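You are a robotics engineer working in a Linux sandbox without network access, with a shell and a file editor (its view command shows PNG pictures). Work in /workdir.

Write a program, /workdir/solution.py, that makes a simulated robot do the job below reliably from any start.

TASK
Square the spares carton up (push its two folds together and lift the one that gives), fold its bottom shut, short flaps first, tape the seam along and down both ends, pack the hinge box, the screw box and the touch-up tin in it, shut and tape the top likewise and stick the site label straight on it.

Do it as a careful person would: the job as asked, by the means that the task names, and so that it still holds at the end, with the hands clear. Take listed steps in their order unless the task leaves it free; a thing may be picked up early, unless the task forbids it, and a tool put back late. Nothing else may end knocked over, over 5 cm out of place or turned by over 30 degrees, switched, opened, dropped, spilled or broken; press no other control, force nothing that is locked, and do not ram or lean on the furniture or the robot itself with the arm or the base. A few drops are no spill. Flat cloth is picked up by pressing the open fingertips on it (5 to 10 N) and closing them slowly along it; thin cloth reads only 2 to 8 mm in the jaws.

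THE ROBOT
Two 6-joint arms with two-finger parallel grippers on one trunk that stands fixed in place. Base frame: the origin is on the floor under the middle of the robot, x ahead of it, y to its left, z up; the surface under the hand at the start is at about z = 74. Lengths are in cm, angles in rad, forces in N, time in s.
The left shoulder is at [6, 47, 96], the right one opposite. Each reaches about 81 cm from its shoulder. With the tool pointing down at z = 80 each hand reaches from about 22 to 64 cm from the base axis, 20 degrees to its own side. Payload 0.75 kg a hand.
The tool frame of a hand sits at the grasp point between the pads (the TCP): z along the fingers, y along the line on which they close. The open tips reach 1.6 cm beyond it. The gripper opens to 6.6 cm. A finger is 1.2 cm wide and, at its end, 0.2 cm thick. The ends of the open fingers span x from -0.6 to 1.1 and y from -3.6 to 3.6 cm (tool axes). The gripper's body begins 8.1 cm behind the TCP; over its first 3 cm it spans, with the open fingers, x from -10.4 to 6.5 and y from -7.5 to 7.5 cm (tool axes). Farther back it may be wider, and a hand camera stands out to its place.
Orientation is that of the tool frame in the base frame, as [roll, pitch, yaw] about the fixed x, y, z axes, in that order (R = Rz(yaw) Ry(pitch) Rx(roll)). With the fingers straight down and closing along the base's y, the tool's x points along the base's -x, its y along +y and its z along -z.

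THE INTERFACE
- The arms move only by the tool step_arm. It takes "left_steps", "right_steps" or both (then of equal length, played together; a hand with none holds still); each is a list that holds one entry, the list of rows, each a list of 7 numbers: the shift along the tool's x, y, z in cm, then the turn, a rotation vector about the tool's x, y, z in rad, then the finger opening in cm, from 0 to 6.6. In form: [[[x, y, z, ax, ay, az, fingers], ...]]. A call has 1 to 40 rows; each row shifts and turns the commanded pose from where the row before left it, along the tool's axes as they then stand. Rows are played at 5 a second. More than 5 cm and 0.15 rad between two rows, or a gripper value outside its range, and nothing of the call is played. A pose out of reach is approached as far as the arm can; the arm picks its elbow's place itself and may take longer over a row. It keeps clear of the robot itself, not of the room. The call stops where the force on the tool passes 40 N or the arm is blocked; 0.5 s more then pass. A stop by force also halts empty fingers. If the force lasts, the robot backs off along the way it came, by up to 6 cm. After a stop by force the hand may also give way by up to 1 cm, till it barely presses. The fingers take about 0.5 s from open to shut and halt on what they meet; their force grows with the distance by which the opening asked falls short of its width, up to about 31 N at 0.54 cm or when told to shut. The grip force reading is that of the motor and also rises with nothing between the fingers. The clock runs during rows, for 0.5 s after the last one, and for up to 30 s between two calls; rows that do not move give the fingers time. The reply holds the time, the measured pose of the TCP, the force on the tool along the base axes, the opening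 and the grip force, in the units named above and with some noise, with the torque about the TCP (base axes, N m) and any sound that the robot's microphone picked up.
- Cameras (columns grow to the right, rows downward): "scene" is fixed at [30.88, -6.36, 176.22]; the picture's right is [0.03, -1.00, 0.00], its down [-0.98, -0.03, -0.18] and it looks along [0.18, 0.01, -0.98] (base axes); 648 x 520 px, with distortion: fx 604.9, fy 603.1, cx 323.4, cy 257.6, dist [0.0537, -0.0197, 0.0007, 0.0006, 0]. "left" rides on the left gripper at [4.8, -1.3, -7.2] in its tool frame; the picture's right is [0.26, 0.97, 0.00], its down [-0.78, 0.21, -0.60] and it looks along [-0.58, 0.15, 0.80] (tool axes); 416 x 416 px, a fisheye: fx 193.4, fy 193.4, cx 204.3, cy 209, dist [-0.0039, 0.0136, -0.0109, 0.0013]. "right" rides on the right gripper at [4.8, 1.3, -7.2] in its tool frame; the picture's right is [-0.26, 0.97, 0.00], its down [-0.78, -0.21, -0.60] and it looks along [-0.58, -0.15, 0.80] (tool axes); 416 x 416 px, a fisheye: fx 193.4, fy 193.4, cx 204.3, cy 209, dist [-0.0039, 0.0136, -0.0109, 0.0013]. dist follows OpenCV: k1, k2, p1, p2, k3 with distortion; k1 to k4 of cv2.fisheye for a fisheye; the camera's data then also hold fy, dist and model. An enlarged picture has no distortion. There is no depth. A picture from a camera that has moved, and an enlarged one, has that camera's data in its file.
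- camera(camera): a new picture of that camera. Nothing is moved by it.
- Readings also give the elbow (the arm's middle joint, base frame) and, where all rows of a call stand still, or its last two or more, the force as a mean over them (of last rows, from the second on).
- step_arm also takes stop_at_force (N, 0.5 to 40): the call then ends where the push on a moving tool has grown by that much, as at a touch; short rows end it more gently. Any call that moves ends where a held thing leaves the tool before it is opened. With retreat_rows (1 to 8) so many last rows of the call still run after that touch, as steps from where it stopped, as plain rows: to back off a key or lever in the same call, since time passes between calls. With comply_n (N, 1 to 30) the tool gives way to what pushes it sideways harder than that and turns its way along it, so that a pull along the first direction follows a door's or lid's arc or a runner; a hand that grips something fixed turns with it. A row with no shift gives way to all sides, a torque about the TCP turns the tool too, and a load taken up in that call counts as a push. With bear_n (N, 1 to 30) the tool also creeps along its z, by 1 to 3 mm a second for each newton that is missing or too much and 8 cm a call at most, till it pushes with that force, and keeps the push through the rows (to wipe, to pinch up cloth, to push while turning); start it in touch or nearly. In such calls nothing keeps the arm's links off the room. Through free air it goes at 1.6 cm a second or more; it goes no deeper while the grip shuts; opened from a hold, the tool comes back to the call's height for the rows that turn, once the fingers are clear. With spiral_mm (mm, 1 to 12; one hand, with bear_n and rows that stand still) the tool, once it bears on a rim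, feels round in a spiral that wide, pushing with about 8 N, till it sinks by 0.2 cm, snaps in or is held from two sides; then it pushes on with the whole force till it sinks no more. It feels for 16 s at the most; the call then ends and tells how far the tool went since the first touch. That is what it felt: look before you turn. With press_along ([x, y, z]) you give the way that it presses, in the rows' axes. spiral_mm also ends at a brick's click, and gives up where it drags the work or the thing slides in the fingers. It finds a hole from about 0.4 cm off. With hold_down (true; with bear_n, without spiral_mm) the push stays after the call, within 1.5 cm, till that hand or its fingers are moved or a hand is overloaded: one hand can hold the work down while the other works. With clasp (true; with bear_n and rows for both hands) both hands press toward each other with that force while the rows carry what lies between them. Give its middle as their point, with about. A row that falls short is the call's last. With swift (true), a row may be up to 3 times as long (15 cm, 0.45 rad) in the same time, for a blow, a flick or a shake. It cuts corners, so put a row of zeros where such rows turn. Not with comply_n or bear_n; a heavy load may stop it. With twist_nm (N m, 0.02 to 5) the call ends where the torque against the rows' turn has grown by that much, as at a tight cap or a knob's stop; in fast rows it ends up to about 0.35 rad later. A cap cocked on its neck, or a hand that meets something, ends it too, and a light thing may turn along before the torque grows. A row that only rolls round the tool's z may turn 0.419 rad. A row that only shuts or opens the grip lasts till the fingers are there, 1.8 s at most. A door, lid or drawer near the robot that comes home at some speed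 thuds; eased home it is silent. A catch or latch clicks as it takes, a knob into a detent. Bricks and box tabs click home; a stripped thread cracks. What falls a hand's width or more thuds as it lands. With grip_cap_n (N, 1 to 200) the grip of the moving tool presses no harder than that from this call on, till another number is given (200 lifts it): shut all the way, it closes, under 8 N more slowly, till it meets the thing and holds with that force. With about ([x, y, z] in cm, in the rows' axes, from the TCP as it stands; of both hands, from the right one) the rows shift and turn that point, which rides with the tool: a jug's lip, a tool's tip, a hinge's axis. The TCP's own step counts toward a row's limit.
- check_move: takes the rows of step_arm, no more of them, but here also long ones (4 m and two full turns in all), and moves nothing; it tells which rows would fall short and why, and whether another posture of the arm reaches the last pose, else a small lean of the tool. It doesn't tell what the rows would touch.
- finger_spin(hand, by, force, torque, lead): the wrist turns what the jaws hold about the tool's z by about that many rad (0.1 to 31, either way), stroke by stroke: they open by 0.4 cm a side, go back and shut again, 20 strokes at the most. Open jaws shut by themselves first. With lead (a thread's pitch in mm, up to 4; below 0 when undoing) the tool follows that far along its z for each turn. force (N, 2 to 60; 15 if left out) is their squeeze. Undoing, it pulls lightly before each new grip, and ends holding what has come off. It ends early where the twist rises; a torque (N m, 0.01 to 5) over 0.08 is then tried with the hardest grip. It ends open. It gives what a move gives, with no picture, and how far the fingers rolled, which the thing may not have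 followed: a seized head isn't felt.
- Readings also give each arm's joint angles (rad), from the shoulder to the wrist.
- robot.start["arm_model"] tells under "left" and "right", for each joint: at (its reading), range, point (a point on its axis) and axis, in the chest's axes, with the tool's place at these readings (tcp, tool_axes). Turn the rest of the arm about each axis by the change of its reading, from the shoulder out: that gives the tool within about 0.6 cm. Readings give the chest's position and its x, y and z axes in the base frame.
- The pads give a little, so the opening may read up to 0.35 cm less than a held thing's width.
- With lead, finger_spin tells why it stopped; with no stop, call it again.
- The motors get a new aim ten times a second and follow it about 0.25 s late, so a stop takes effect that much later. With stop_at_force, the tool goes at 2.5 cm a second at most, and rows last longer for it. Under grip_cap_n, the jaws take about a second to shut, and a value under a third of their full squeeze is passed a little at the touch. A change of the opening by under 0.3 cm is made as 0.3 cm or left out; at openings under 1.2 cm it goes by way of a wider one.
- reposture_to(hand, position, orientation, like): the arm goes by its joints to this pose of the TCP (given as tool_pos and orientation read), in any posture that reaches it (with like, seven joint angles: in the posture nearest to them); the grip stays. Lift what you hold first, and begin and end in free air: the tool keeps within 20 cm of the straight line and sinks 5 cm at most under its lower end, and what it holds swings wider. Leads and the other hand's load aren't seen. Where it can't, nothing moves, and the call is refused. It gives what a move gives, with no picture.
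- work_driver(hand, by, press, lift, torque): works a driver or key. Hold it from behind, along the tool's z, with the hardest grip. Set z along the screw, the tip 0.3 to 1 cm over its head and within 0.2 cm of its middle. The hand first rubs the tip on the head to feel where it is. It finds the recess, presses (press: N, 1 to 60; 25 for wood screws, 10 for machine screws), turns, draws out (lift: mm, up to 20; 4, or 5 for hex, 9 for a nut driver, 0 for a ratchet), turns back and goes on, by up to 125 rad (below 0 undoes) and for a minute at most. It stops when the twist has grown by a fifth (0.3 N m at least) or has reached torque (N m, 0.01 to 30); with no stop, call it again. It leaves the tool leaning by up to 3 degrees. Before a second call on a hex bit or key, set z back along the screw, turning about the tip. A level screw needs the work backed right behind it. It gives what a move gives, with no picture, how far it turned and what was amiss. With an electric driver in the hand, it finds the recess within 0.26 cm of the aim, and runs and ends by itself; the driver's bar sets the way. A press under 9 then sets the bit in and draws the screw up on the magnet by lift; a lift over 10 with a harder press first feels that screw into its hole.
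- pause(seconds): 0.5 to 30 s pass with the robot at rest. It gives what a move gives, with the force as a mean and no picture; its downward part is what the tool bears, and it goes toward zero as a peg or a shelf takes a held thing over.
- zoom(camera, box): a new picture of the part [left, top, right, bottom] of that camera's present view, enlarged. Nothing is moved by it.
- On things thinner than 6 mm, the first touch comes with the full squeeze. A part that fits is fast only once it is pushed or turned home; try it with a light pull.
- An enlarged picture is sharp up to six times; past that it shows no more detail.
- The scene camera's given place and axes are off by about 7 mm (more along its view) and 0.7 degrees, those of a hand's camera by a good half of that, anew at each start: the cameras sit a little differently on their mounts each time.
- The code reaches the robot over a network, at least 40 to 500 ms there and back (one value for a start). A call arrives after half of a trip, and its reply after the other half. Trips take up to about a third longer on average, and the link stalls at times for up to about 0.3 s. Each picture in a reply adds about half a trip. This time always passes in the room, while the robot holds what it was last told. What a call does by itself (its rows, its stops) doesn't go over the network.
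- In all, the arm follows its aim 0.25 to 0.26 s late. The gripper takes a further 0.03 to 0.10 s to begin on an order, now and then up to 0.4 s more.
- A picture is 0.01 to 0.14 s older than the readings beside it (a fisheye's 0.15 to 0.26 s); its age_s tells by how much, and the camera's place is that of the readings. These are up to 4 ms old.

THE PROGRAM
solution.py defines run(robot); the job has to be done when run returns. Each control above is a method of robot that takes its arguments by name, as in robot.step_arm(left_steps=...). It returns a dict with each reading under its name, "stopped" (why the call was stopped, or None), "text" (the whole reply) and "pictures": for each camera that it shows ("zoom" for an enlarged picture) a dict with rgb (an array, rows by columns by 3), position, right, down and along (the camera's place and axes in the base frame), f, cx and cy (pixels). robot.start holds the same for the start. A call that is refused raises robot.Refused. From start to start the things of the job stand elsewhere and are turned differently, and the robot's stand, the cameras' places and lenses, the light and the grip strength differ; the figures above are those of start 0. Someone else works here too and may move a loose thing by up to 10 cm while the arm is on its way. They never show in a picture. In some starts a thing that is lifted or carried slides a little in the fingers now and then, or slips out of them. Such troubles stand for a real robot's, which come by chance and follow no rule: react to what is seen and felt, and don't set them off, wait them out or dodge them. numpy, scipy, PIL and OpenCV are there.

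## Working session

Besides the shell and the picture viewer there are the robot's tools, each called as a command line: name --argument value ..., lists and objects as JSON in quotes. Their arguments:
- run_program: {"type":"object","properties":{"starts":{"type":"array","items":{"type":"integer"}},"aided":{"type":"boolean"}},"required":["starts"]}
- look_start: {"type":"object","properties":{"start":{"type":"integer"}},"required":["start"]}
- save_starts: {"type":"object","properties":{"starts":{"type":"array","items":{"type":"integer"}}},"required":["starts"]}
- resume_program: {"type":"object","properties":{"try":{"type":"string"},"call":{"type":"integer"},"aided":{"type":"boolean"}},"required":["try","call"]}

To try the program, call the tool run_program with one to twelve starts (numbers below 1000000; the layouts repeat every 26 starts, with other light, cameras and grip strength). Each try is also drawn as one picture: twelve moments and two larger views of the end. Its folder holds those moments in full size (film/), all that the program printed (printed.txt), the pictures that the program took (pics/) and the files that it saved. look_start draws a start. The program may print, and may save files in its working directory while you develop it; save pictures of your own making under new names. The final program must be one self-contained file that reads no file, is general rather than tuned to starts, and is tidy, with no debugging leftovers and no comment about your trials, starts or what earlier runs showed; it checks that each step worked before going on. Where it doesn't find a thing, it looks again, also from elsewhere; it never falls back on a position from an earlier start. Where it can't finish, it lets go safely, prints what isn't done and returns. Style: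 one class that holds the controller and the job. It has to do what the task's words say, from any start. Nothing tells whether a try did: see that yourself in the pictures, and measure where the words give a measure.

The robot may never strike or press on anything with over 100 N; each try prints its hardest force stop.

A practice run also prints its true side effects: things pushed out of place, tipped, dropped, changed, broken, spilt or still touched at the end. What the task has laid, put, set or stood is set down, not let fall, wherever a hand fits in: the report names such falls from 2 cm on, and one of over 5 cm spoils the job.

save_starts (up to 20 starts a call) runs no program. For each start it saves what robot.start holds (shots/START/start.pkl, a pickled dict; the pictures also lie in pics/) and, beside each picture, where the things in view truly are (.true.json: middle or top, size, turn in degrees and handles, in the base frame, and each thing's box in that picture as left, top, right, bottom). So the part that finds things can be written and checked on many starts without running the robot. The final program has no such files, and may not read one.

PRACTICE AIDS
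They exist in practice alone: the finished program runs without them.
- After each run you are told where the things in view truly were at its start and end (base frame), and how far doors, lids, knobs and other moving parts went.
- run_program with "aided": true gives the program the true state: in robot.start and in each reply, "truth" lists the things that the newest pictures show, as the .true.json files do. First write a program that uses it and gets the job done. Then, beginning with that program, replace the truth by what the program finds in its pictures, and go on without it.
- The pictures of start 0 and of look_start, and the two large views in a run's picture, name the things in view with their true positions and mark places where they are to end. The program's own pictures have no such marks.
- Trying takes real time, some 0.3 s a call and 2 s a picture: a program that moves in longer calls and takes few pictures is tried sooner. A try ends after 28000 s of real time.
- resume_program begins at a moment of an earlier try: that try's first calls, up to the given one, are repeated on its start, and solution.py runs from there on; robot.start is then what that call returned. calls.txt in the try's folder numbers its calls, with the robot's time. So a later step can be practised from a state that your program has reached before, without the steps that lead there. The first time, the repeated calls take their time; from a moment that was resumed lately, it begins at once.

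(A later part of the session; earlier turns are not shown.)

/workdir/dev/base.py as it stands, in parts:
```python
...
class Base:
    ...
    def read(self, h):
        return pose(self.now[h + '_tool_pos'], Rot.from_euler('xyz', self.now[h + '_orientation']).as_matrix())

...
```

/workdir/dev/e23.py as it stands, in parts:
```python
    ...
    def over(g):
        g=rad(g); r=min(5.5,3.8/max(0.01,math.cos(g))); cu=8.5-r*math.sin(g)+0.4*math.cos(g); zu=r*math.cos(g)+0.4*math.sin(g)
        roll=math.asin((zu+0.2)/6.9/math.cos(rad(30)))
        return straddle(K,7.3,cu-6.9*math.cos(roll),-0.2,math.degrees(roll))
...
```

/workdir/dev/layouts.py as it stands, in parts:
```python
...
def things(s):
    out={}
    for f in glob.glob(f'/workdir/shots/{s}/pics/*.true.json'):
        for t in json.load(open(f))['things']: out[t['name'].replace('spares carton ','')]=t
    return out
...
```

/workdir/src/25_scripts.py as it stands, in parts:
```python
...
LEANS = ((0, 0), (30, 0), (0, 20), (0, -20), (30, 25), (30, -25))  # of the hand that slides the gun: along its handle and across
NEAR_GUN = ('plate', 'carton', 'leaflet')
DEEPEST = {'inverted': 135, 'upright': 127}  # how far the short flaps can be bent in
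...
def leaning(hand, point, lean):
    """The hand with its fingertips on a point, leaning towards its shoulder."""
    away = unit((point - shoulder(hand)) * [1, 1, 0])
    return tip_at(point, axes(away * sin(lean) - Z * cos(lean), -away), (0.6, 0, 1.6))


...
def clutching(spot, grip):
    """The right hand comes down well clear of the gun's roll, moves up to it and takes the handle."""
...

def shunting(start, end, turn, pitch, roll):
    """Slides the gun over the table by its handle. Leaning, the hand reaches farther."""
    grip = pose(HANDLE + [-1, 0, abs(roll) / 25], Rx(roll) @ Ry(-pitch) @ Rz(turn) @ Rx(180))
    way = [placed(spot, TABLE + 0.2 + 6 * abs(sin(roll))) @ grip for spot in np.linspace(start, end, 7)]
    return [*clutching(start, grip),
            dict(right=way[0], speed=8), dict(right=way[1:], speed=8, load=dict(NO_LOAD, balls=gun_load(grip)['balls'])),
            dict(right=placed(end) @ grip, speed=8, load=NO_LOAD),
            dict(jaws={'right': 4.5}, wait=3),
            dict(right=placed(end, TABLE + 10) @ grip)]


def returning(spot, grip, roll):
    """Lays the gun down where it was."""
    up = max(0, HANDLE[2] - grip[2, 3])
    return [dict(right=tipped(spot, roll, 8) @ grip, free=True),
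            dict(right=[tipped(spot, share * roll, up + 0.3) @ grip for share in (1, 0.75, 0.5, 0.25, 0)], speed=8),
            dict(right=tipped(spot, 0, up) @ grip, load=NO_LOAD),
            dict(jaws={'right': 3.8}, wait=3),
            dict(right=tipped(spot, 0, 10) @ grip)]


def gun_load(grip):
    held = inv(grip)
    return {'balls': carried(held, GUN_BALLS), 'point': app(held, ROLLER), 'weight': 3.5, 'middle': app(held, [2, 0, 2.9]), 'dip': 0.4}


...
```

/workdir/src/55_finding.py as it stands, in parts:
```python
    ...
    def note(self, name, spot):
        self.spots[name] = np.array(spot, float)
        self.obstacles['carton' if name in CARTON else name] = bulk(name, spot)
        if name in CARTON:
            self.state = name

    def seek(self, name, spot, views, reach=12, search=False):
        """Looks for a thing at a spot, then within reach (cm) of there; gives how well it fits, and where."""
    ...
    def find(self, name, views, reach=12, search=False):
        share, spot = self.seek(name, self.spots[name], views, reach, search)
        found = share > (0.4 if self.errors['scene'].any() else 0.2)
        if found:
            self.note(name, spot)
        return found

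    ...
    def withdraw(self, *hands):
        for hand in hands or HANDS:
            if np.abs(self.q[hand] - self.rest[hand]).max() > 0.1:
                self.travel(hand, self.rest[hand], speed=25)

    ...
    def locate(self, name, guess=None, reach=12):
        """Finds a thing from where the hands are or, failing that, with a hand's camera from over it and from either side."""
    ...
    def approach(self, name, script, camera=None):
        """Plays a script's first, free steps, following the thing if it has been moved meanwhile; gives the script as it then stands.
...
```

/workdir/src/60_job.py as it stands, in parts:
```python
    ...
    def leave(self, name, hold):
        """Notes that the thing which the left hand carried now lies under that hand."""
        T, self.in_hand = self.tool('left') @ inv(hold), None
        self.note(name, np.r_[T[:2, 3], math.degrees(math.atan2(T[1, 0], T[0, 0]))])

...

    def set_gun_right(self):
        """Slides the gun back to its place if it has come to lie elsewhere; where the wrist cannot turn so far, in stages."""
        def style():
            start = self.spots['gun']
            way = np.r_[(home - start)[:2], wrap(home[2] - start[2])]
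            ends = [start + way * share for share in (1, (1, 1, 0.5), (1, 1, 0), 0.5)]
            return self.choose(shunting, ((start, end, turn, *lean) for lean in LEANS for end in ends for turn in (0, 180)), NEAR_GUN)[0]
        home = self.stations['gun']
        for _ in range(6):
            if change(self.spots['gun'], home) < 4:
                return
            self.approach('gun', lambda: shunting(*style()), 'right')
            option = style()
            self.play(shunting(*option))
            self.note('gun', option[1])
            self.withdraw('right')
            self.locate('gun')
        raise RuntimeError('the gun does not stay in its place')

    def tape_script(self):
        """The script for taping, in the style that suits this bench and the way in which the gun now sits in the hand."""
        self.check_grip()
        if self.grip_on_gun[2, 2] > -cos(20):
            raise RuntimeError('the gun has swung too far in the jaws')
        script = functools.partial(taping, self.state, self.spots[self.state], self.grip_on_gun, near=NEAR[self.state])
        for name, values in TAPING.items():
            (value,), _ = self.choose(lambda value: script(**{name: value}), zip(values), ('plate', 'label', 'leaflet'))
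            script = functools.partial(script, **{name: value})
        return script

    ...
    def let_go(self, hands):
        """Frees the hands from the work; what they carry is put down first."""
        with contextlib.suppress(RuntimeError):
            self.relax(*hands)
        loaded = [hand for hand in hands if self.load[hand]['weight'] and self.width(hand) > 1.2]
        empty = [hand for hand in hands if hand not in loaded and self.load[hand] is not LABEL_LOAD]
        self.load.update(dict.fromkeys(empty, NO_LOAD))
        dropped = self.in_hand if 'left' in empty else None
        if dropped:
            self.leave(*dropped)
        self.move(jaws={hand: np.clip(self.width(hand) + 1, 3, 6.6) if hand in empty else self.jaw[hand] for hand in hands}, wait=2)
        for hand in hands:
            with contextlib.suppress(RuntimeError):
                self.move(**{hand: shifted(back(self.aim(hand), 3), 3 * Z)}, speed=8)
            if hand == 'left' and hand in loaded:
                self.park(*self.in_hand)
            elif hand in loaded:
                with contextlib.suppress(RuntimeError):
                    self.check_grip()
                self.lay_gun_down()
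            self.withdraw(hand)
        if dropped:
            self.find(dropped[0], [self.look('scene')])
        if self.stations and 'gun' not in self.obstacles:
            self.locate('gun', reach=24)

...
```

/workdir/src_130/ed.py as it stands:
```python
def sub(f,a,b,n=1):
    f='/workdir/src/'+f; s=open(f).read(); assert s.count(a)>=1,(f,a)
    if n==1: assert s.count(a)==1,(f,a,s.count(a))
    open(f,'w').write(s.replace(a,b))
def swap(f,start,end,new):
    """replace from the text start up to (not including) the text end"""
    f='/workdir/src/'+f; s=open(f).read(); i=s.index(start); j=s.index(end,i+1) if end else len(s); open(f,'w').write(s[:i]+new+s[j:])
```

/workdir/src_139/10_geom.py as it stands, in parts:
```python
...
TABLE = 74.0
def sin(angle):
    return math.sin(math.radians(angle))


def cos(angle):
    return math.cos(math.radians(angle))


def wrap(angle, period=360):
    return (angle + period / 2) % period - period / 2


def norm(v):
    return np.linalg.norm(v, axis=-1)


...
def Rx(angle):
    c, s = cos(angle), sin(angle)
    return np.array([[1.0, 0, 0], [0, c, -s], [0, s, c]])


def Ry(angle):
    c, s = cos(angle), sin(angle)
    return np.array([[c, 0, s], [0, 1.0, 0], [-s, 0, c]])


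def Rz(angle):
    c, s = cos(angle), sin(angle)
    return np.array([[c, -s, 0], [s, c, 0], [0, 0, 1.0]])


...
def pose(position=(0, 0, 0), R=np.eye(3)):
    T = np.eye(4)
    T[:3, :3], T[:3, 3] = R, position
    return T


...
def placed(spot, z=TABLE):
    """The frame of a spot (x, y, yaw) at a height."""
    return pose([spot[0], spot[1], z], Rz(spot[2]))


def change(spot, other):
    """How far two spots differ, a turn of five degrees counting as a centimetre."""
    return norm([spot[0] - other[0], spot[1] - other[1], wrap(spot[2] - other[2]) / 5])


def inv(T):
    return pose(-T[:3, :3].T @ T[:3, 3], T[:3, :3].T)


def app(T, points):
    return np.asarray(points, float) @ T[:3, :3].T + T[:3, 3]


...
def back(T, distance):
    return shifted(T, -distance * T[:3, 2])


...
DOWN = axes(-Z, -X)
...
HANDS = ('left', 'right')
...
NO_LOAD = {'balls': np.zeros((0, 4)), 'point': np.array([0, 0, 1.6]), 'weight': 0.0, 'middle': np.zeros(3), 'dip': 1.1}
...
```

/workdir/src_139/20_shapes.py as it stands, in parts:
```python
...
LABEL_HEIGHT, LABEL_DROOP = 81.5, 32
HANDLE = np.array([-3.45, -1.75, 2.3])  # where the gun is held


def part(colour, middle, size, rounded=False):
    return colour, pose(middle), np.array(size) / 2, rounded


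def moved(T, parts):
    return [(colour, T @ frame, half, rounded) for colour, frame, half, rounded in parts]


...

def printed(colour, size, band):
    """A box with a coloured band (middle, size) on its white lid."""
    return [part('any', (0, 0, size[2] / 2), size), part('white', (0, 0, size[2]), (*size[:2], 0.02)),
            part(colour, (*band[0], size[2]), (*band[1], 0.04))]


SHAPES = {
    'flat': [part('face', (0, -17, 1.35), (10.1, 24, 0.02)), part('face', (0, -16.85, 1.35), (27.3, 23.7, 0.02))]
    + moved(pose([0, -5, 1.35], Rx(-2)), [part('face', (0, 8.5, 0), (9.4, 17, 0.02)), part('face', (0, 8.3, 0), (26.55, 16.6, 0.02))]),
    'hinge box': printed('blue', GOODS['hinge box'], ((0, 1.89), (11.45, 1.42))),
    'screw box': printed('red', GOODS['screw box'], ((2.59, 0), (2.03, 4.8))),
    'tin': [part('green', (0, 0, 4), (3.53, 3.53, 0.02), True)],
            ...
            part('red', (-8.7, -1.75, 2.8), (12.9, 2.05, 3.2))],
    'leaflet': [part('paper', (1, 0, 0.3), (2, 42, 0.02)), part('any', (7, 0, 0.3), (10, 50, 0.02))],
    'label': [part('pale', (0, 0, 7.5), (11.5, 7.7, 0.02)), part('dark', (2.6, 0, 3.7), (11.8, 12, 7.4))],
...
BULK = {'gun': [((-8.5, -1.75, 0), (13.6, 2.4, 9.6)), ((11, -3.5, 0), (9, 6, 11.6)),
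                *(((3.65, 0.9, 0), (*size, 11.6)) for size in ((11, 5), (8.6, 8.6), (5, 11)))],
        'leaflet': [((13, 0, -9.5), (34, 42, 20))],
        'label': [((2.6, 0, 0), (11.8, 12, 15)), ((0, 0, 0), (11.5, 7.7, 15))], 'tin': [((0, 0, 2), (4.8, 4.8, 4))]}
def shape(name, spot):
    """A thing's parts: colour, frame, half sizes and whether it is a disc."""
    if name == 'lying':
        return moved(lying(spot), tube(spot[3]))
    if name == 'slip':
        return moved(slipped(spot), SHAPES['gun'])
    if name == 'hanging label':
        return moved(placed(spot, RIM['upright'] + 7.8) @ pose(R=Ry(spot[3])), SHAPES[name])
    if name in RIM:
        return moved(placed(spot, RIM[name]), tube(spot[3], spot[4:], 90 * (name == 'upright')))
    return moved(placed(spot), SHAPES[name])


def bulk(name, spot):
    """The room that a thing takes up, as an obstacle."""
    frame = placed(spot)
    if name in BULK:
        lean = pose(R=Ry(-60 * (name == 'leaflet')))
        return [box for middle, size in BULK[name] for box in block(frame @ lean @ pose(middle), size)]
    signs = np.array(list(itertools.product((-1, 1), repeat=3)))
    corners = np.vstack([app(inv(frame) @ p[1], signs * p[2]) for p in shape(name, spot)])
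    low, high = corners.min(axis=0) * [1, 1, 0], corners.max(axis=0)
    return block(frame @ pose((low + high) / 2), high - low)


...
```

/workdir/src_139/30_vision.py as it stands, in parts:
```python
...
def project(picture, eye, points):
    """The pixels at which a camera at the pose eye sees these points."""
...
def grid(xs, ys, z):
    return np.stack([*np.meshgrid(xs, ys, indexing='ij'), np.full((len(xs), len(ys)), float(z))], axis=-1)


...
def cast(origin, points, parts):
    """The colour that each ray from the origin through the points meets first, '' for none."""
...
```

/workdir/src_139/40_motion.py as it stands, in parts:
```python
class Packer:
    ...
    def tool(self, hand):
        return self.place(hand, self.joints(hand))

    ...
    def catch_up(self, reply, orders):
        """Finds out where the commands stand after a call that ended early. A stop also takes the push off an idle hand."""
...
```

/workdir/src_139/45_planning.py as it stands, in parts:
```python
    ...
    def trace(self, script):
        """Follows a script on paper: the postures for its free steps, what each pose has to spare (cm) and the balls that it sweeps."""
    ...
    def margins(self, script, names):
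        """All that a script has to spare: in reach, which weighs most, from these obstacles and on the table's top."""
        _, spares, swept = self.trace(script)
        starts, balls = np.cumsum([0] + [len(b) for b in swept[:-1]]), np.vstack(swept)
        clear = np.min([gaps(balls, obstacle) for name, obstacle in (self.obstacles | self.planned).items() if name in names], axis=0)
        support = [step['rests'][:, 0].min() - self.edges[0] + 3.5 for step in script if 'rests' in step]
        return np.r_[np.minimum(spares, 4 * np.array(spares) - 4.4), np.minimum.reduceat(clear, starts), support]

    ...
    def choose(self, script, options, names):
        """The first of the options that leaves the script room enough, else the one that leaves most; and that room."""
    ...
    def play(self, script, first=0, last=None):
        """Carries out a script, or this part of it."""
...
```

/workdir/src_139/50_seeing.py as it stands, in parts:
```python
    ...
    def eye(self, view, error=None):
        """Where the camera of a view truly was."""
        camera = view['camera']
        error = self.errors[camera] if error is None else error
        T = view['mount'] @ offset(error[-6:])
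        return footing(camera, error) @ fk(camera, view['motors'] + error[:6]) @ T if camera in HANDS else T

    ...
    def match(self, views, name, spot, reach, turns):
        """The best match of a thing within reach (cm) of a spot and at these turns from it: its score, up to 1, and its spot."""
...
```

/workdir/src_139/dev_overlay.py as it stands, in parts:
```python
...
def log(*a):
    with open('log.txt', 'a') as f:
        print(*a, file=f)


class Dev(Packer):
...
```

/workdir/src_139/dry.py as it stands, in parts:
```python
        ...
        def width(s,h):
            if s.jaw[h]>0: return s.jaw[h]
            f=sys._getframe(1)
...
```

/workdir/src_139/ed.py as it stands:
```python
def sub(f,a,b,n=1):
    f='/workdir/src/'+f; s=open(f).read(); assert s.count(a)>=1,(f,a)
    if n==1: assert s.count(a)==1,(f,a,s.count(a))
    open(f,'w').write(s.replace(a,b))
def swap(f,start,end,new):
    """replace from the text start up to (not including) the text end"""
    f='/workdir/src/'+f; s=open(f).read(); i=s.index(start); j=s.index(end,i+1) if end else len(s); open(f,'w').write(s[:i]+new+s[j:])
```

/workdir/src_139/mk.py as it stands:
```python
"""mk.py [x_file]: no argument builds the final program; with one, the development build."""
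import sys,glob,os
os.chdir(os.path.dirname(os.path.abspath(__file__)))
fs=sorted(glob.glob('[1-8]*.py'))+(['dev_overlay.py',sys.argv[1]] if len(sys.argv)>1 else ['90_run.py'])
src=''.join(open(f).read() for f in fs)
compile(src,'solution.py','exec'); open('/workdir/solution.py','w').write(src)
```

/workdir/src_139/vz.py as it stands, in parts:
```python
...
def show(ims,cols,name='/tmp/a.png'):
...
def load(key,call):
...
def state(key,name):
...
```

View /tmp/a.png

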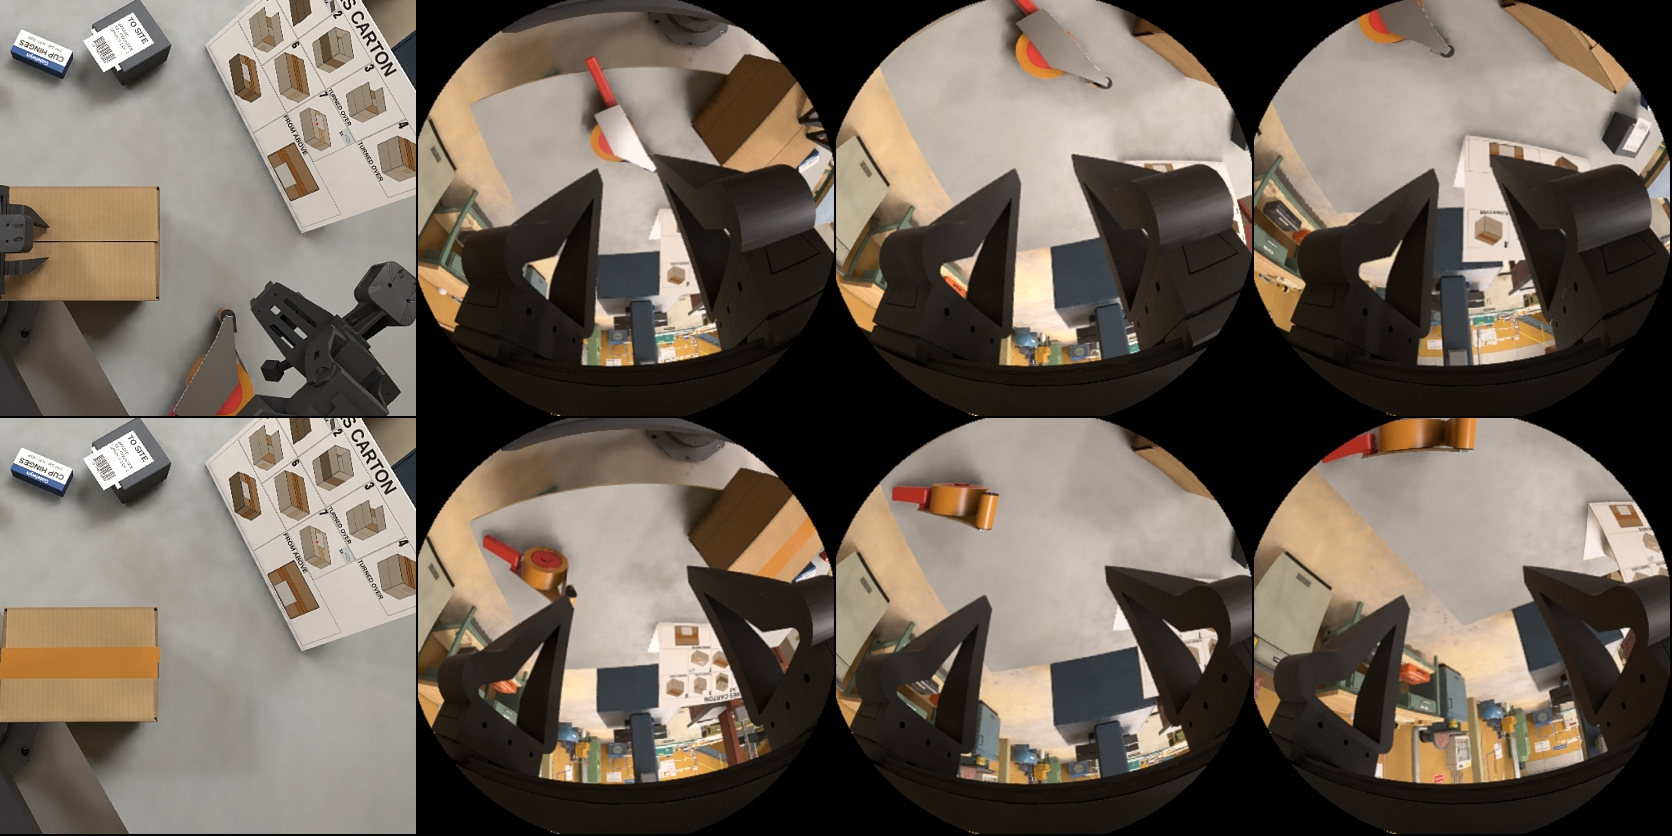

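```bash
cd /workdir; grep -A1 "NOTE.*(right hand): the held thing" runs/1[0-9][0-9]_*/log.txt | grep "R p" | sed -e 's/runs.//' -e 's/.log.txt-/ /' | cut -c1-80; echo; grep -l "(right hand): the held thing" runs/1[0-9][0-9]_*/printed.txt | while read f; do d=$(dirname $f); [ -f $d/log.txt ] || echo $d $(grep -c "(right hand): the held thing" $f) $(tail -1 $f | cut -c1-50); done
```

```text
101_start33 [276] lay_gun_down:2003 R p[ 42.2 -56.1  86.6] e[0. 0. 0.] F[ 0.  0.
104_start50 [452] lay_gun_down:1991 R p[ 46.2 -48.6  89.5] e[0. 0. 0.] F[ 0.  1.
110_start130 [214] take_gun:1980 R p[ 46.7 -54.7  79.3] e[0. 0. 0.] F[ 2. -1. -1
110_start134 [218] take_gun:1980 R p[ 47.4 -48.9  87.7] e[0. 0. 0.] F[-2.  1. -0
110_start134 [541] lay_gun_down:2000 R p[ 48.1 -49.4  80.1] e[0. 0. 0.] F[-0.  1
115_start146 [264] lay_gun_down:2000 R p[ 38.  -59.7  86.9] e[0. 0. 0.] F[-0.  2
115_start149 [530] lay_gun_down:2000 R p[ 39.7 -59.2  86.8] e[0. 0. 0.] F[ 0.  1
126_start30288 [378] lay_gun_down:2020 R p[ 45.6 -48.2  90. ] e[0. 0. 0.] F[-1. 
126_start69637 [469] tape:2057 R p[ 55.1 -67.   96.8] e[0. 0. 0.] F[-1.  1. -0.]
128_start30288 [497] take_gun:2023 R p[ 47.4 -48.3  82.5] e[0. 0. 0.] F[ 1.  0. 
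141_start200302 [190] tape:2107 R p[ 47.6 -49.2 114.1] e[0. 0. 0.] F[ 1. -0.  0.

runs/139_start200302 1 Stopping, as the gun is not to be seen. Not done:
runs/139_start237038 1 The carton is packed, taped and labelled.
runs/139_start392456 1 The carton is packed, taped and labelled.
```

```bash
cd /workdir/src; cat > /tmp/e3.py <<'EOF'
from ed import *
sub('20_shapes.py', '''HANDLE = np.array([-3.45, -1.75, 2.3])  # where the gun is held
''', '''HANDLE = np.array([-3.45, -1.75, 2.3])  # where the gun is held
LIES = [pose(up * Z, Ry(-pitch) @ Rx(roll)) for roll, pitch, up in ((0, 0, 0), (90, 7, 4.6), (180, 5, 5.6), (270, 22, 5))]  # how it can come to lie
''')
sub('20_shapes.py', '''def printed(colour, size, band):''', '''def rolled(spot):
    """By how many quarter turns the gun has rolled over; the spot of one that has tumbled tells so in a fourth value."""
    return round(np.r_[spot, 0][3])


def printed(colour, size, band):''')
sub('20_shapes.py', '''    'leaflet': [part('paper',''', '''    'gun body': [part('any', (2, -1, 0.1), (13.4, 7, 0.2)), part('any', (11.5, -3.5, 0.1), (8, 6, 0.2)), part('any', (11.5, -3.8, 2.9), (8, 5.4, 5.4)),
                 part('red', (3.65, 0.9, 0.3), (7.56, 7.56, 0.02), True),
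                 *(p for turn in range(0, 180, 30) for p in moved(pose((3.65, 0.9, 2.9), Rz(turn)), [part('orange', (0, 0, 0), (10.9, 2.9, 4.75))]))],
    'leaflet': [part('paper',''')
sub('20_shapes.py', '''    if name == 'hanging label':''', '''    if name == 'gun' and rolled(spot):
        return moved(placed(spot) @ LIES[rolled(spot)], SHAPES['gun'] + SHAPES['gun body'])
    if name == 'hanging label':''')
sub('20_shapes.py', "    if name in BULK:\n", "    if name in BULK and not rolled(spot):\n")
EOF
PYTHONPATH=. python3 /tmp/e3.py
cat > /tmp/t3.py <<'EOF'
exec(open('/workdir/src/vz.py').read())
def render(b,v,spot,scale=2):
    im=cv2.resize(v['picture']['rgb'],None,fx=scale,fy=scale,interpolation=cv2.INTER_CUBIC); eye=b.eye(v)
    g=grid(spot[0]+np.arange(-25,25,.08),spot[1]+np.arange(-25,25,.08),TABLE+3)
    seen=cast(eye[:3,3],g,shape('gun',spot)); px=project(v['picture'],eye,g)
    e=(seen[1:,1:]!=seen[:-1,1:])|(seen[1:,1:]!=seen[1:,:-1])
    for p in px[1:,1:][e][::3]: cv2.circle(im,tuple(int(round(a)) for a in (p+.5)*scale-.5),0,(0,0,255),-1)
    c=((project(v['picture'],eye,[*spot[:2],77])+.5)*scale).astype(int); r=170
    return np.pad(im,((600,600),(600,600),(0,0)))[600+c[1]-r:600+c[1]+r,600+c[0]-r:600+c[0]+r]
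def test(key,calls,guess,reach=24):
    L=[load(key,c) for c in calls]; b=L[0][0]; vs=[l[1] for l in L]; ims=[]
    t=L[-1][2]['things']['red tape gun']; print(key,calls,t['centre'],t['yaw'],t.get('tilt'))
    for side in range(4):
        t0=time.time(); g=np.r_[guess,side][:3+bool(side)].astype(float)
        sh,sp=b.seek('gun',g,vs,reach,True)
        print('  ',side,round(sh,2),sp,np.round([b.match([v],'gun',sp,0,[0])[0] for v in vs],2),round(time.time()-t0,1))
        ims+=[render(b,v,sp) for v in vs[:1]]
    return ims
if __name__=='__main__':
    ims=test('141_200302',(196,197),(47.6,-49,0))+test('141_200302',(200,198),(47.6,-49,0))+test('141_200302',(198,200,196),(47.6,-49,0))
    show(ims,4)
EOF
python3 /tmp/t3.py
```

```text
141_200302 (196, 197) [41.9, -43.6, 76.7] 19.0 175
   0 0.19 [ 41.61 -43.89  -2.74] [0.15 0.16] 0.4
   1 0.39 [ 40.39 -39.84  19.8    1.  ] [ 0.25 -0.08] 1.1
   2 0.86 [ 41.7  -43.51  20.08   2.  ] [0.54 0.3 ] 1.1
   3 0.39 [  23.97  -43.03 -172.81    3.  ] [0.33 0.03] 1.1
141_200302 (200, 198) [41.9, -43.6, 76.7] 19.0 175
   0 0.2 [ 41.49 -43.16 -14.14] [0.21 0.18] 0.4Traceback (most recent call last):
  File "/tmp/t3.py", line 20, in <module>
    ims=test('141_200302',(196,197),(47.6,-49,0))+test('141_200302',(200,198),(47.6,-49,0))+test('141_200302',(198,200,196),(47.6,-49,0))
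                                                  ~~~~^^^^^^^^^^^^^^^^^^^^^^^^^^^^^^^^^^^^^
  File "/tmp/t3.py", line 16, in test
    print('  ',side,round(sh,2),sp,np.round([b.match([v],'gun',sp,0,[0])[0] for v in vs],2),round(time.time()-t0,1))
                                             ~~~~~~~^^^^^^^^^^^^^^^^^^^^
  File "<string>", line 1530, in match
  File "<string>", line 345, in shape
  File "<string>", line 308, in rolled
IndexError: index 3 is out of bounds for axis 0 with size 2
```

View /tmp/a.png

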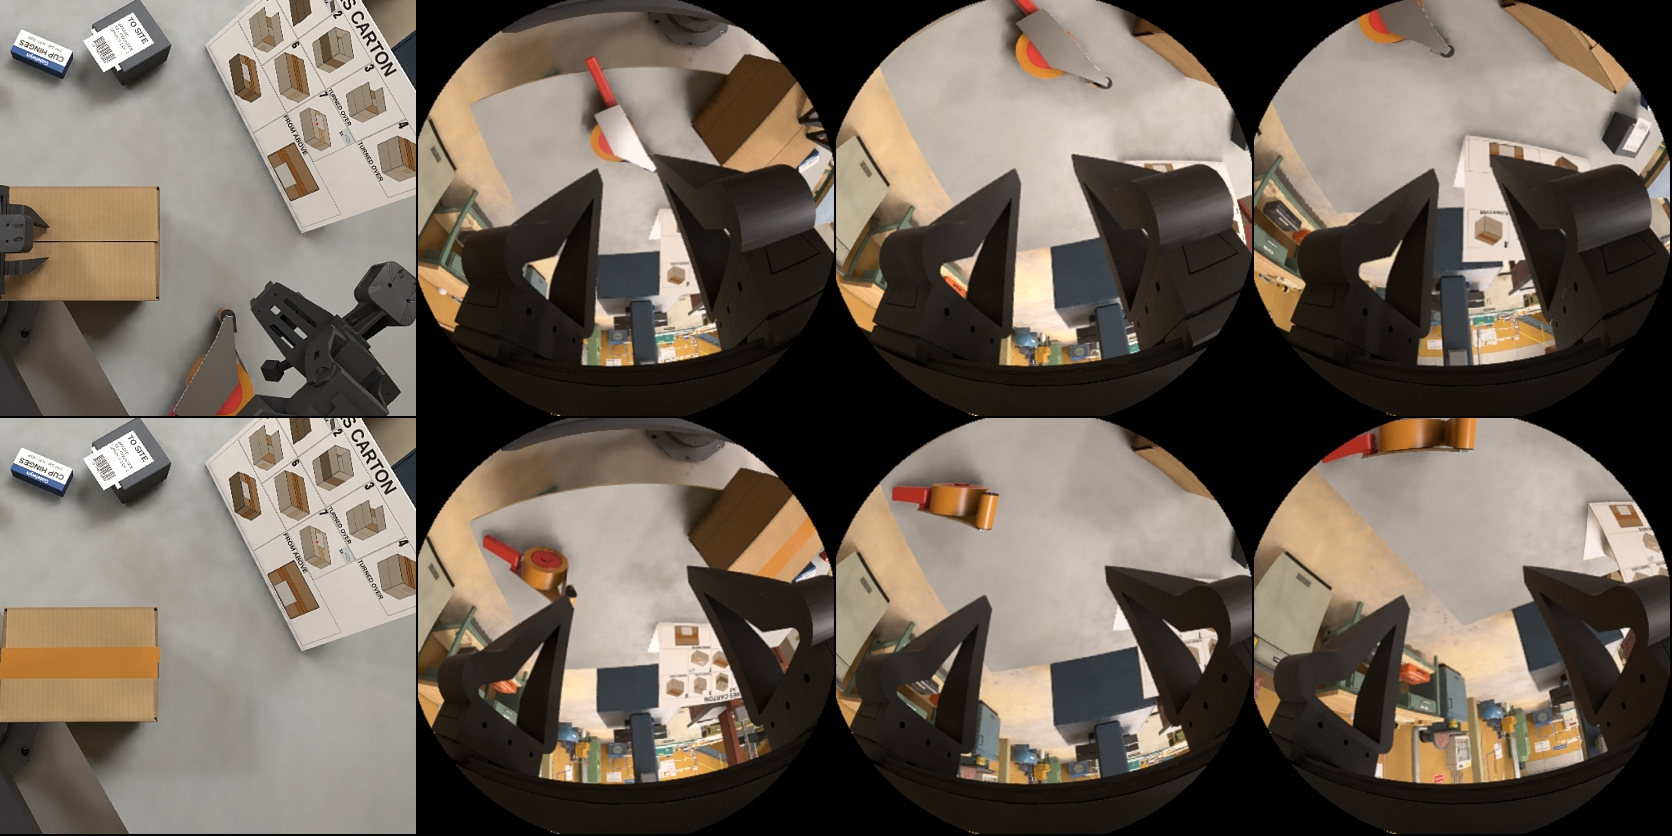

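```bash
cd /workdir/src; cat > /tmp/e3.py <<'EOF'
from ed import *
swap('25_scripts.py', 'def shunting(start', 'def returning(spot', '''def handhold(spot, turn=0, pitch=0, roll=0):
    """A hold on the handle of the gun as it lies, in its spot's frame. One that has tumbled is taken behind its side plate."""
    x, y, z = app(LIES[rolled(spot)], HANDLE + [-4 if rolled(spot) else -1, 0, 0.5])
    return pose([x, y, max(HANDLE[2], z - 0.5) + abs(roll) / 25], Rx(roll) @ Ry(-pitch) @ Rz(turn) @ Rx(180))


def shunting(start, end, turn, pitch, roll):
    """Slides the gun over the table by its handle. Leaning, the hand reaches farther."""
    grip = handhold(start, turn, pitch, roll)
    way = [placed(spot, TABLE + 0.2 + 6 * abs(sin(roll))) @ grip for spot in np.linspace(start[:3], end, 7)]
    return [*clutching(start, grip), dict(right=way[0], speed=8),
            dict(right=way[1:], speed=8, load=dict(NO_LOAD, balls=gun_load(inv(LIES[rolled(start)]) @ grip)['balls'])),
            dict(right=placed(end) @ grip, speed=8, load=NO_LOAD),
            dict(jaws={'right': 4.5}, wait=3),
            dict(right=placed(end, TABLE + 10) @ grip)]


def righting(spot):
    """Turns a tumbled gun by a quarter: from its wrong side it is rolled on to its edge, and from there it is pushed over."""
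    if rolled(spot) == 2:
        grip = handhold(spot)
        way = [placed(spot) @ pose([*grip[:2, 3], 8.2 * sin(roll) + 2.3 * cos(roll)], Rx(180 + roll)) for roll in range(14, 85, 14)]
        return [*clutching(spot, grip), dict(right=way, speed=8), dict(jaws={'right': 6.6}, wait=3), dict(right=back(way[-1], 7), speed=4)]
    way = [leaning('right', app(placed(spot), [2, (rolled(spot) - 2) * across, up]), 20) for across, up in ((10, 14), (10, 8.7), (-1, 8.7), (-1, 14))]
    return [dict(right=way[0], jaws={'right': 0}, free=True), dict(right=way[1], speed=8), dict(right=way[2:], speed=4)]


''')
sub('25_scripts.py', "NEAR_GUN = ", "ASIDE = np.array([(0, 0, 0), (0, -4.6, -7), (0, 6, 0), (0, 6, 11)])  # how far off its place the gun is righted from each way of lying\nNEAR_GUN = ")
swap('60_job.py', '    def set_gun_right(self):', '    def tape_script(self):', '''    def slide_gun(self, goal):
        """Slides the gun to a spot or, where the wrist cannot turn so far, part of the way."""
        def style():
            start = self.spots['gun']
            way = np.r_[goal[:2] - start[:2], wrap(goal[2] - start[2])]
            ends = [start[:3] + way * share for share in (1, (1, 1, 0.5), (1, 1, 0), 0.5)]
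            return self.choose(shunting, ((start, end, turn, *lean) for lean in LEANS for end in ends for turn in (0, 180)), NEAR_GUN)[0]
        self.approach('gun', lambda: shunting(*style()), 'right')
        option = style()
        self.play(shunting(*option))
        self.note('gun', option[1])

    def set_gun_right(self):
        """Puts the gun back as it was, if it has come to lie elsewhere or has tumbled over."""
        for _ in range(9):
            spot = self.spots['gun']
            goal = self.stations['gun'] + ASIDE[rolled(spot)]
            if change(spot, goal) > (6 if rolled(spot) else 4):
                self.slide_gun(goal)
            elif rolled(spot):
                self.play(self.approach('gun', lambda: righting(self.spots['gun']), 'right'), 1)
            else:
                return
            self.withdraw('right')
            del self.obstacles['gun']
            self.locate('gun')
        raise RuntimeError('the gun does not stay in its place')

''')
sub('55_finding.py', '''        share, spot = self.seek(name, self.spots[name], views, reach, search)
        found =''', '''        """Notes where a thing is, if the views show it. The gun may have tumbled since it was last seen at rest."""
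        guesses = [self.spots[name]]
        if name == 'gun' and self.stations and name not in self.obstacles:
            guesses = [guesses[0][:3], *(np.r_[guesses[0][:3], quarters] for quarters in (1, 2, 3))]
        share, spot = max((self.seek(name, guess, views, reach, search) for guess in guesses), key=lambda pair: pair[0])
        found =''')
sub('60_job.py', '''        if dropped:
            self.leave(*dropped)
''', '''        if dropped:
            self.leave(*dropped)
        if 'right' in empty and self.jaw['right'] == 0 and self.stations and 'gun' not in self.obstacles:
            self.spots['gun'] = np.r_[self.tool('right')[:2, 3], self.spots['gun'][2]]
''')
EOF
PYTHONPATH=. python3 /tmp/e3.py
cat > x_peek.py <<'EOF'

def run(robot):
    import traceback
    b = Dev(robot, '/workdir/runs/141_start200302/6t.pkl')
    b.now = robot.start
    keep = {k: getattr(b, k)['left'] for k in ('sent', 'q', 'push')}
    b.catch_up({'text': 'now the measured one'}, {})
    if norm(b.q['left'] - keep['q']) < 0.2:
        for k in keep: getattr(b, k)['left'] = keep[k]
    b.jaw = {h: b.jaw[h] if b.push[h].any() else round(b.width(h), 1) for h in HANDS}
    del b.obstacles['gun']; b.spots['gun'] = np.array([47.6, -49, 0])
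    find = b.find
    def f(name, *a, **k):
        r = find(name, *a, **k); t = b.things['red tape gun']; log('     gun', t['centre'], t['yaw'], t.get('tilt'), t['handles']); return r
    b.find = f
    try:
        b.locate('gun', reach=24)
        b.set_gun_right()
    except Exception as e: log('FAILED', repr(e), [(t.name, t.lineno) for t in traceback.extract_tb(e.__traceback__)][1:])


STATE, FIRST, LAST = None, 5, 6
PEEK = True
EOF
python3 mk.py x_peek.py
```

```text
(no output)
```

resume_program --try "141_start200302" --call 195 --aided true

```text
start 200302: the program ran to its end; ended at 442 s after 19 calls; force stops 0; side effects: site carton back bottom is still touched; site carton front bottom is still touched; picture: runs/146_start200302/film.png
truly, at the start (base frame, cm): spares carton middle [45.5, -7.0, 74.2], turned -79.0 degrees; hinge box middle [51.6, 26.9, 75.8], turned 124.0 degrees; spares carton inside top [41.1, -7.9, 82.8], turned -79.0 degrees; screw box middle [42.2, 13.2, 75.9], turned -167.0 degrees; touch-up tin middle [37.6, 27.2, 76.0], turned -78.0 degrees; site label middle [64.6, 18.8, 81.5], turned -90.0 degrees; spares carton left bottom flap middle [36.0, -5.3, 74.9], turned to 0.0 degrees (shut 90.0, open 0.0); spares carton front bottom flap middle [36.3, -8.8, 74.2], turned to 0.0 degrees (shut 90.0, open 0.0); spares carton left wall middle [44.8, -3.5, 74.9], turned to 2.0 degrees (shut 90.0, open 0.0); spares carton back bottom flap middle [39.7, -25.5, 75.2], turned to 0.0 degrees (shut 90.0, open 0.0); label feeder middle [67.2, 18.8, 77.7], turned -90.0 degrees; spares carton back wall middle [48.9, -23.6, 75.2], turned to 178.0 degrees (shut 90.0, open 0.0); spares carton left top flap middle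 [53.6, -1.8, 74.9], turned to 0.0 degrees (shut 90.0, open 0.0); spares carton front top flap middle [54.7, -5.1, 74.2], turned to 0.0 degrees (shut 90.0, open 0.0)
truly, at the end (base frame, cm): spares carton middle [33.5, -18.1, 87.6], turned -32.0 degrees; hinge box middle [51.6, 26.9, 75.8], turned 124.0 degrees; spares carton inside top [38.0, -10.8, 92.1], turned -32.0 degrees; screw box middle [39.6, 37.2, 75.9], turned -89.0 degrees; touch-up tin middle [37.6, 27.2, 76.0], turned -78.0 degrees; site label middle [64.6, 18.8, 81.5], turned -90.0 degrees; spares carton left bottom flap middle [31.5, -6.9, 92.3], turned to 89.7 degrees (shut 90.0, open 0.0); spares carton front bottom flap middle [35.7, -14.5, 92.8], turned to 89.3 degrees (shut 90.0, open 0.0); spares carton back bottom flap middle [40.8, -7.4, 92.8], turned to 89.3 degrees (shut 90.0, open 0.0); spares carton left wall middle [27.9, -4.5, 87.6], turned to 87.9 degrees (shut 90.0, open 0.0); spares carton back wall middle [43.1, -3.7, 87.6], turned to 92.0 degrees (shut 90.0, open 0.0); spares carton right bottom flap middle [45.0, -15.0, 92.3], turned to 89.7 degrees (shut 90.0, open 0.0); spares carton left top flap middle [27.9, -4.5, 78.7], turned to -0.0 degrees (shut 90.0, open 0.0); spares carton front top flap middle [33.5, -18.1, 78.3], turned to 1.2 degrees (shut 90.0, open 0.0); spares carton right wall middle [48.6, -17.3, 87.6], turned to 87.9 degrees (shut 90.0, open 0.0); spares carton right top flap middle [48.6, -17.4, 78.7], turned to -0.1 degrees (shut 90.0, open 0.0)
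truly, parts that move: spares carton left bottom flap turns from 90 (shut) to 0 (open) degrees: 0 at the start, -17.7 to 137.4 on the way, 89.7 at the end; spares carton front bottom flap turns from 90 (shut) to 0 (open) degrees: 0 at the start, -3.5 to 90.3 on the way, 89.3 at the end; spares carton left wall turns from 90 (shut) to 0 (open) degrees: 2 at the start, 2 to 135 on the way, 87.9 at the end; spares carton back bottom flap turns from 90 (shut) to 0 (open) degrees: 0 at the start, -0.6 to 90.3 on the way, 89.3 at the end; spares carton back wall turns from 90 (shut) to 0 (open) degrees: 178 at the start, 45 to 178 on the way, 92 at the end; spares carton left top flap turns from 90 (shut) to 0 (open) degrees: 0 at the start, 0 to 0 on the way, -0 at the end; spares carton front top flap turns from 90 (shut) to 0 (open) degrees: 0 at the start, -1.7 to 1.5 on the way, 1.2 at the end; spares carton back top flap turns from 90 (shut) to 0 (open) degrees: 0 at the start, 0 to 4.8 on the way, 0.4 at the end
```

```bash
cd /workdir; cut -c1-170 runs/146_start200302/log.txt | head -70
```

```text
  find gun  share [0.   0.22 0.   0.43 0.   0.75 0.25 0.33] [ 41.6 -43.5  20.    2. ] true [ 41.9 -43.6  19. ]
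     gun [41.9, -43.6, 76.7] 19.0 175 [[32.5, -45.0, 75.9]]
  tight slide_gun:2126 r1gun#0=-0.4 r2gun#7=-4.5 r3gun#7=-4.5 r5gun#2=-4.7 r6gun#21=-9.2 r6gun#2=-4.7 r7gun#7=-4.6
[181] slide_gun:2126 R p[ 33.5 -44.4  86.2] e[-0.2  0.2 -0.1] F[0. 1. 3.] w5.51
[182] slide_gun:2126 R p[ 33.6 -44.6  82.4] e[-0.  -0.   0.1] F[ 1. -1.  3.] w5.51
  find gun  share [0.76 0.76] [ 41.6 -43.6  18.7   2. ] true [ 41.9 -43.6  19. ]
     gun [41.9, -43.6, 76.7] 19.0 175 [[32.5, -45.0, 75.9]]
  tight slide_gun:2128 r1gun#0=-0.4 r2gun#7=-4.5 r3gun#7=-4.5 r5gun#7=-4.7 r6gun#21=-9.2 r6gun#2=-4.7 r7gun#7=-4.6
[184] slide_gun:2128 R p[ 33.7 -44.5  86.4] e[0.1 0.  0.1] F[-0.  1. -4.] w5.51
[185] slide_gun:2128 R p[ 33.5 -44.4  82.3] e[-0.1  0.1 -0. ] F[2. 0. 3.] w5.51
[186] slide_gun:2128 R p[ 33.6 -44.6  76.3] e[ 0.  -0.1 -0. ] F[0. 1. 3.] w5.51
[187] slide_gun:2128 R p[ 34.4 -44.3  76.4] e[ 0.2 -0.   0.1] F[-4. -0.  1.] w5.51
[188] slide_gun:2128 R p[ 34.4 -44.3  76.3] e[ 0.2 -0.   0. ] F[-3. -0.  1.] w2.17
[189] slide_gun:2128 R p[ 34.6 -44.3  76.7] e[0.4 0.  0.2] F[ 1.  0. -7.] w2.17
[190] slide_gun:2128 R p[ 49.7 -38.9  76.5] e[-0. -0.  0.] F[-7. -1.  4.] w2.17
[191] slide_gun:2128 R p[ 49.9 -38.9  76.4] e[0.1 0.1 0.1] F[-4.  0. 10.] w2.17
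[192] slide_gun:2128 R p[ 50.  -38.8  76.3] e[0.2 0.1 0. ] F[-4. -1.  2.] w4.47
[193] slide_gun:2128 R p[ 49.9 -38.9  86.3] e[ 0.1  0.  -0. ] F[ 0.  0. -4.] w4.47
[194] set_gun_right:2142 R p[ 31.1 -41.6 110.9] e[-0.2  0.2 -0.3] F[4. 1. 3.] w4.47
  find gun  share [0.12 0.28 0.   0.48 0.75 0.75 0.33 0.34] [ 56.7 -40.4  -1.8   2. ] true [ 57.  -40.5  -3. ]
     gun [57.0, -40.5, 76.7] -3.0 175 [[47.8, -38.2, 76.1]]
  tight set_gun_right:2139 r1gun#0=-0.4 r2gun#2=-4.6 r3gun#2=-4.5 r5j6=-26.2 r5gun#1=-3.9 r5gun#0=-2.7 r5gun#4=-2.5 r7j6=-25.0 r7gun#0=-1.9
FAILED RuntimeError('the work is out of reach') [('set_gun_right', 2139), ('approach', 1711), ('play', 2444), ('play', 1460)]
```

```bash
cd /workdir/src; cat > /tmp/e3.py <<'EOF'
from ed import *
sub('25_scripts.py', "        grip = handhold(spot)\n", "        grip = handhold(spot, 180, 0, 0)\n")
sub('25_scripts.py', "Rx(180 + roll)) for roll", "Rx(roll) @ DOWN) for roll")
sub('25_scripts.py', "def handhold(spot, turn=0, pitch=0, roll=0):", "def handhold(spot, turn, pitch, roll):")
EOF
PYTHONPATH=. python3 /tmp/e3.py; python3 mk.py x_peek.py
cat > /tmp/t4.py <<'EOF'
exec(open('/workdir/src/vz.py').read())
LAY=pickle.load(open('/workdir/layouts2.pkl','rb'))
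b=state('141_200302','6t')
for i in range(26):
    sp=LAY[i][0]
    for n in ('label','leaflet','gun'): b.note(n,sp[n])
    out=[]
    for k in (1,2,3):
        s=righting(np.r_[np.array(sp['gun'])+ASIDE[k],k]); out+=[min(b.trace(s)[1]), b.margins(s,('plate','leaflet','carton')).min()]
    print(i,np.round(sp['gun']),np.round(out,1))
EOF
python3 /tmp/t4.py
```

```text
0 [ 51. -52.   9.] [7.9 7.9 5.9 5.9 7.  4.4]
1 [ 45. -44.   9.] [5.8 5.8 6.8 6.8 6.1 0. ]
2 [ 45. -49.  27.] [5.8 5.8 3.8 3.8 4.7 4.7]
3 [ 47. -48.  -9.] [6.7 6.7 6.8 6.8 6.6 0.9]
4 [ 56. -47.   9.] [7.9 7.9 4.2 4.2 7.8 3.7]
5 [ 51. -57.  21.] [ 7.9  7.9 -1.  -8.2  6.1  6.1]
6 [ 42. -60.   6.] [6.2 6.2 5.8 5.8 4.3 4.3]
7 [ 45. -55.   9.] [6.3 6.3 7.  7.  5.  5. ]
8 [ 44. -49.   3.] [5.8 5.8 6.8 6.8 5.7 3.8]
9 [ 41. -44.   9.] [4.6 4.6 6.2 6.2 4.9 2. ]
10 [ 44. -53.   9.] [6.  6.  6.9 6.9 5.  5. ]
11 [ 57. -56.  -3.] [7.9 7.9 4.6 4.6 7.9 6.7]
12 [ 62. -60.   3.] [  2.5   2.5  -8.2 -37.    7.3   7.3]
13 [ 61. -43.  27.] [  5.7   5.7  -8.1 -36.7   7.9   3.3]
14 [ 45. -54.   3.] [6.3 6.3 6.9 6.9 5.3 5.3]
15 [ 46. -48.  31.] [6.1 6.1 2.5 2.5 4.9 4.6]
16 [ 40. -57.  16.] [5.1 5.1 5.2 5.2 3.6 3.6]
17 [ 44. -58.   9.] [6.3 6.3 5.8 5.8 4.6 4.6]
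18 [ 44. -54.  -3.] [6.1 6.1 6.8 6.8 5.6 5.6]
19 [ 43. -57.   0.] [6.  6.  6.6 6.6 4.8 4.8]
20 [ 53. -48.   9.] [7.9 7.9 5.9 5.9 7.8 1.7]
21 [ 46. -58.   5.] [7.  7.  6.6 6.6 5.3 5.3]
22 [ 44. -43.   3.] [ 5.6  5.6  6.8  5.4  6.  -1.4]
23 [ 55. -69.   9.] [  3.4   3.4  -8.  -36.3   7.9   7.9]
24 [ 56. -48.  -3.] [7.9 7.9 7.  7.  7.8 5.3]
25 [ 49. -61.  -9.] [7.9 7.9 6.9 6.9 7.1 7.1]
```

```bash
cd /workdir/src; cat > /tmp/e3.py <<'EOF'
from ed import *
swap('25_scripts.py', "ASIDE = ", "NEAR_GUN = ", "RIGHTED_AT = ((0, 0, 0), (0, -4, 0), (0, 3, -12), (0, 4, 0))  # for each way of lying: how far off its place the gun is righted, and its heading\n")
sub('60_job.py', "goal = self.stations['gun'] + ASIDE[rolled(spot)]", "goal = self.stations['gun'] * (1, 1, not rolled(spot)) + RIGHTED_AT[rolled(spot)]")
sub('25_scripts.py', "((10, 14), (10, 8.7),", "((9, 14), (9, 8.7),")
EOF
PYTHONPATH=. python3 /tmp/e3.py; python3 mk.py x_peek.py
sed -i "s/np.array(sp\['gun'\])+ASIDE\[k\]/np.array(sp['gun'])*(1,1,0)+RIGHTED_AT[k]/; s/^    print(i/    if min(out)<2: print(i/" /tmp/t4.py; python3 /tmp/t4.py
```

```text
1 [ 45. -44.   9.] [5.8 5.8 6.7 6.7 5.9 1.1]
12 [ 62. -60.   3.] [ 2.6  2.6  1.  -0.3  7.1  7.1]
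22 [ 44. -43.   3.] [5.6 5.6 6.7 5.8 5.7 0.5]
23 [ 55. -69.   9.] [ 4.6  4.6  0.2 -3.8  7.9  7.9]
```

resume_program --try "141_start200302" --call 195 --aided true

```text
start 200302: the program ran to its end; ended at 471 s after 31 calls; force stops 0; side effects: site carton back bottom is still touched; site carton front bottom is still touched; picture: runs/147_start200302/film.png
truly, at the start (base frame, cm): spares carton middle [45.5, -7.0, 74.2], turned -79.0 degrees; hinge box middle [51.6, 26.9, 75.8], turned 124.0 degrees; spares carton inside top [41.1, -7.9, 82.8], turned -79.0 degrees; screw box middle [42.2, 13.2, 75.9], turned -167.0 degrees; touch-up tin middle [37.6, 27.2, 76.0], turned -78.0 degrees; site label middle [64.6, 18.8, 81.5], turned -90.0 degrees; spares carton left bottom flap middle [36.0, -5.3, 74.9], turned to 0.0 degrees (shut 90.0, open 0.0); spares carton front bottom flap middle [36.3, -8.8, 74.2], turned to 0.0 degrees (shut 90.0, open 0.0); spares carton left wall middle [44.8, -3.5, 74.9], turned to 2.0 degrees (shut 90.0, open 0.0); spares carton back bottom flap middle [39.7, -25.5, 75.2], turned to 0.0 degrees (shut 90.0, open 0.0); label feeder middle [67.2, 18.8, 77.7], turned -90.0 degrees; spares carton back wall middle [48.9, -23.6, 75.2], turned to 178.0 degrees (shut 90.0, open 0.0); spares carton left top flap middle [53.6, -1.8, 74.9], turned to 0.0 degrees (shut 90.0, open 0.0); spares carton front top flap middle [54.7, -5.1, 74.2], turned to 0.0 degrees (shut 90.0, open 0.0)
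truly, at the end (base frame, cm): spares carton middle [33.5, -18.2, 87.6], turned -32.0 degrees; hinge box middle [51.6, 26.9, 75.8], turned 124.0 degrees; spares carton inside top [38.0, -10.8, 92.1], turned -32.0 degrees; screw box middle [39.6, 37.2, 75.9], turned -89.0 degrees; touch-up tin middle [37.6, 27.2, 76.0], turned -78.0 degrees; site label middle [64.6, 18.8, 81.5], turned -90.0 degrees; spares carton left bottom flap middle [31.5, -6.9, 92.3], turned to 89.7 degrees (shut 90.0, open 0.0); spares carton front bottom flap middle [35.7, -14.5, 92.8], turned to 89.0 degrees (shut 90.0, open 0.0); spares carton back bottom flap middle [40.8, -7.4, 92.8], turned to 89.1 degrees (shut 90.0, open 0.0); spares carton left wall middle [27.9, -4.5, 87.6], turned to 87.9 degrees (shut 90.0, open 0.0); spares carton back wall middle [43.1, -3.7, 87.6], turned to 92.1 degrees (shut 90.0, open 0.0); spares carton right bottom flap middle [45.0, -15.0, 92.3], turned to 89.7 degrees (shut 90.0, open 0.0); spares carton left top flap middle [27.9, -4.5, 78.7], turned to -0.0 degrees (shut 90.0, open 0.0); spares carton front top flap middle [33.5, -18.1, 78.3], turned to 1.3 degrees (shut 90.0, open 0.0); spares carton right wall middle [48.6, -17.4, 87.6], turned to 87.9 degrees (shut 90.0, open 0.0); spares carton right top flap middle [48.6, -17.4, 78.7], turned to -0.1 degrees (shut 90.0, open 0.0)
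truly, parts that move: spares carton left bottom flap turns from 90 (shut) to 0 (open) degrees: 0 at the start, 0 to 89.7 on the way, 89.7 at the end; spares carton front bottom flap turns from 90 (shut) to 0 (open) degrees: 0 at the start, 0 to 89.8 on the way, 89 at the end; spares carton left wall turns from 90 (shut) to 0 (open) degrees: 2 at the start, 2 to 88 on the way, 87.9 at the end; spares carton back bottom flap turns from 90 (shut) to 0 (open) degrees: 0 at the start, 0 to 89.8 on the way, 89.1 at the end; spares carton back wall turns from 90 (shut) to 0 (open) degrees: 178 at the start, 92 to 178 on the way, 92.1 at the end; spares carton left top flap turns from 90 (shut) to 0 (open) degrees: 0 at the start, 0 to 0 on the way, -0 at the end; spares carton front top flap turns from 90 (shut) to 0 (open) degrees: 0 at the start, 0 to 1.3 on the way, 1.3 at the end; spares carton right bottom flap turns from 90 (shut) to 0 (open) degrees: 89.7 at the start, 89.7 to 89.7 on the way, 89.7 at the end
```

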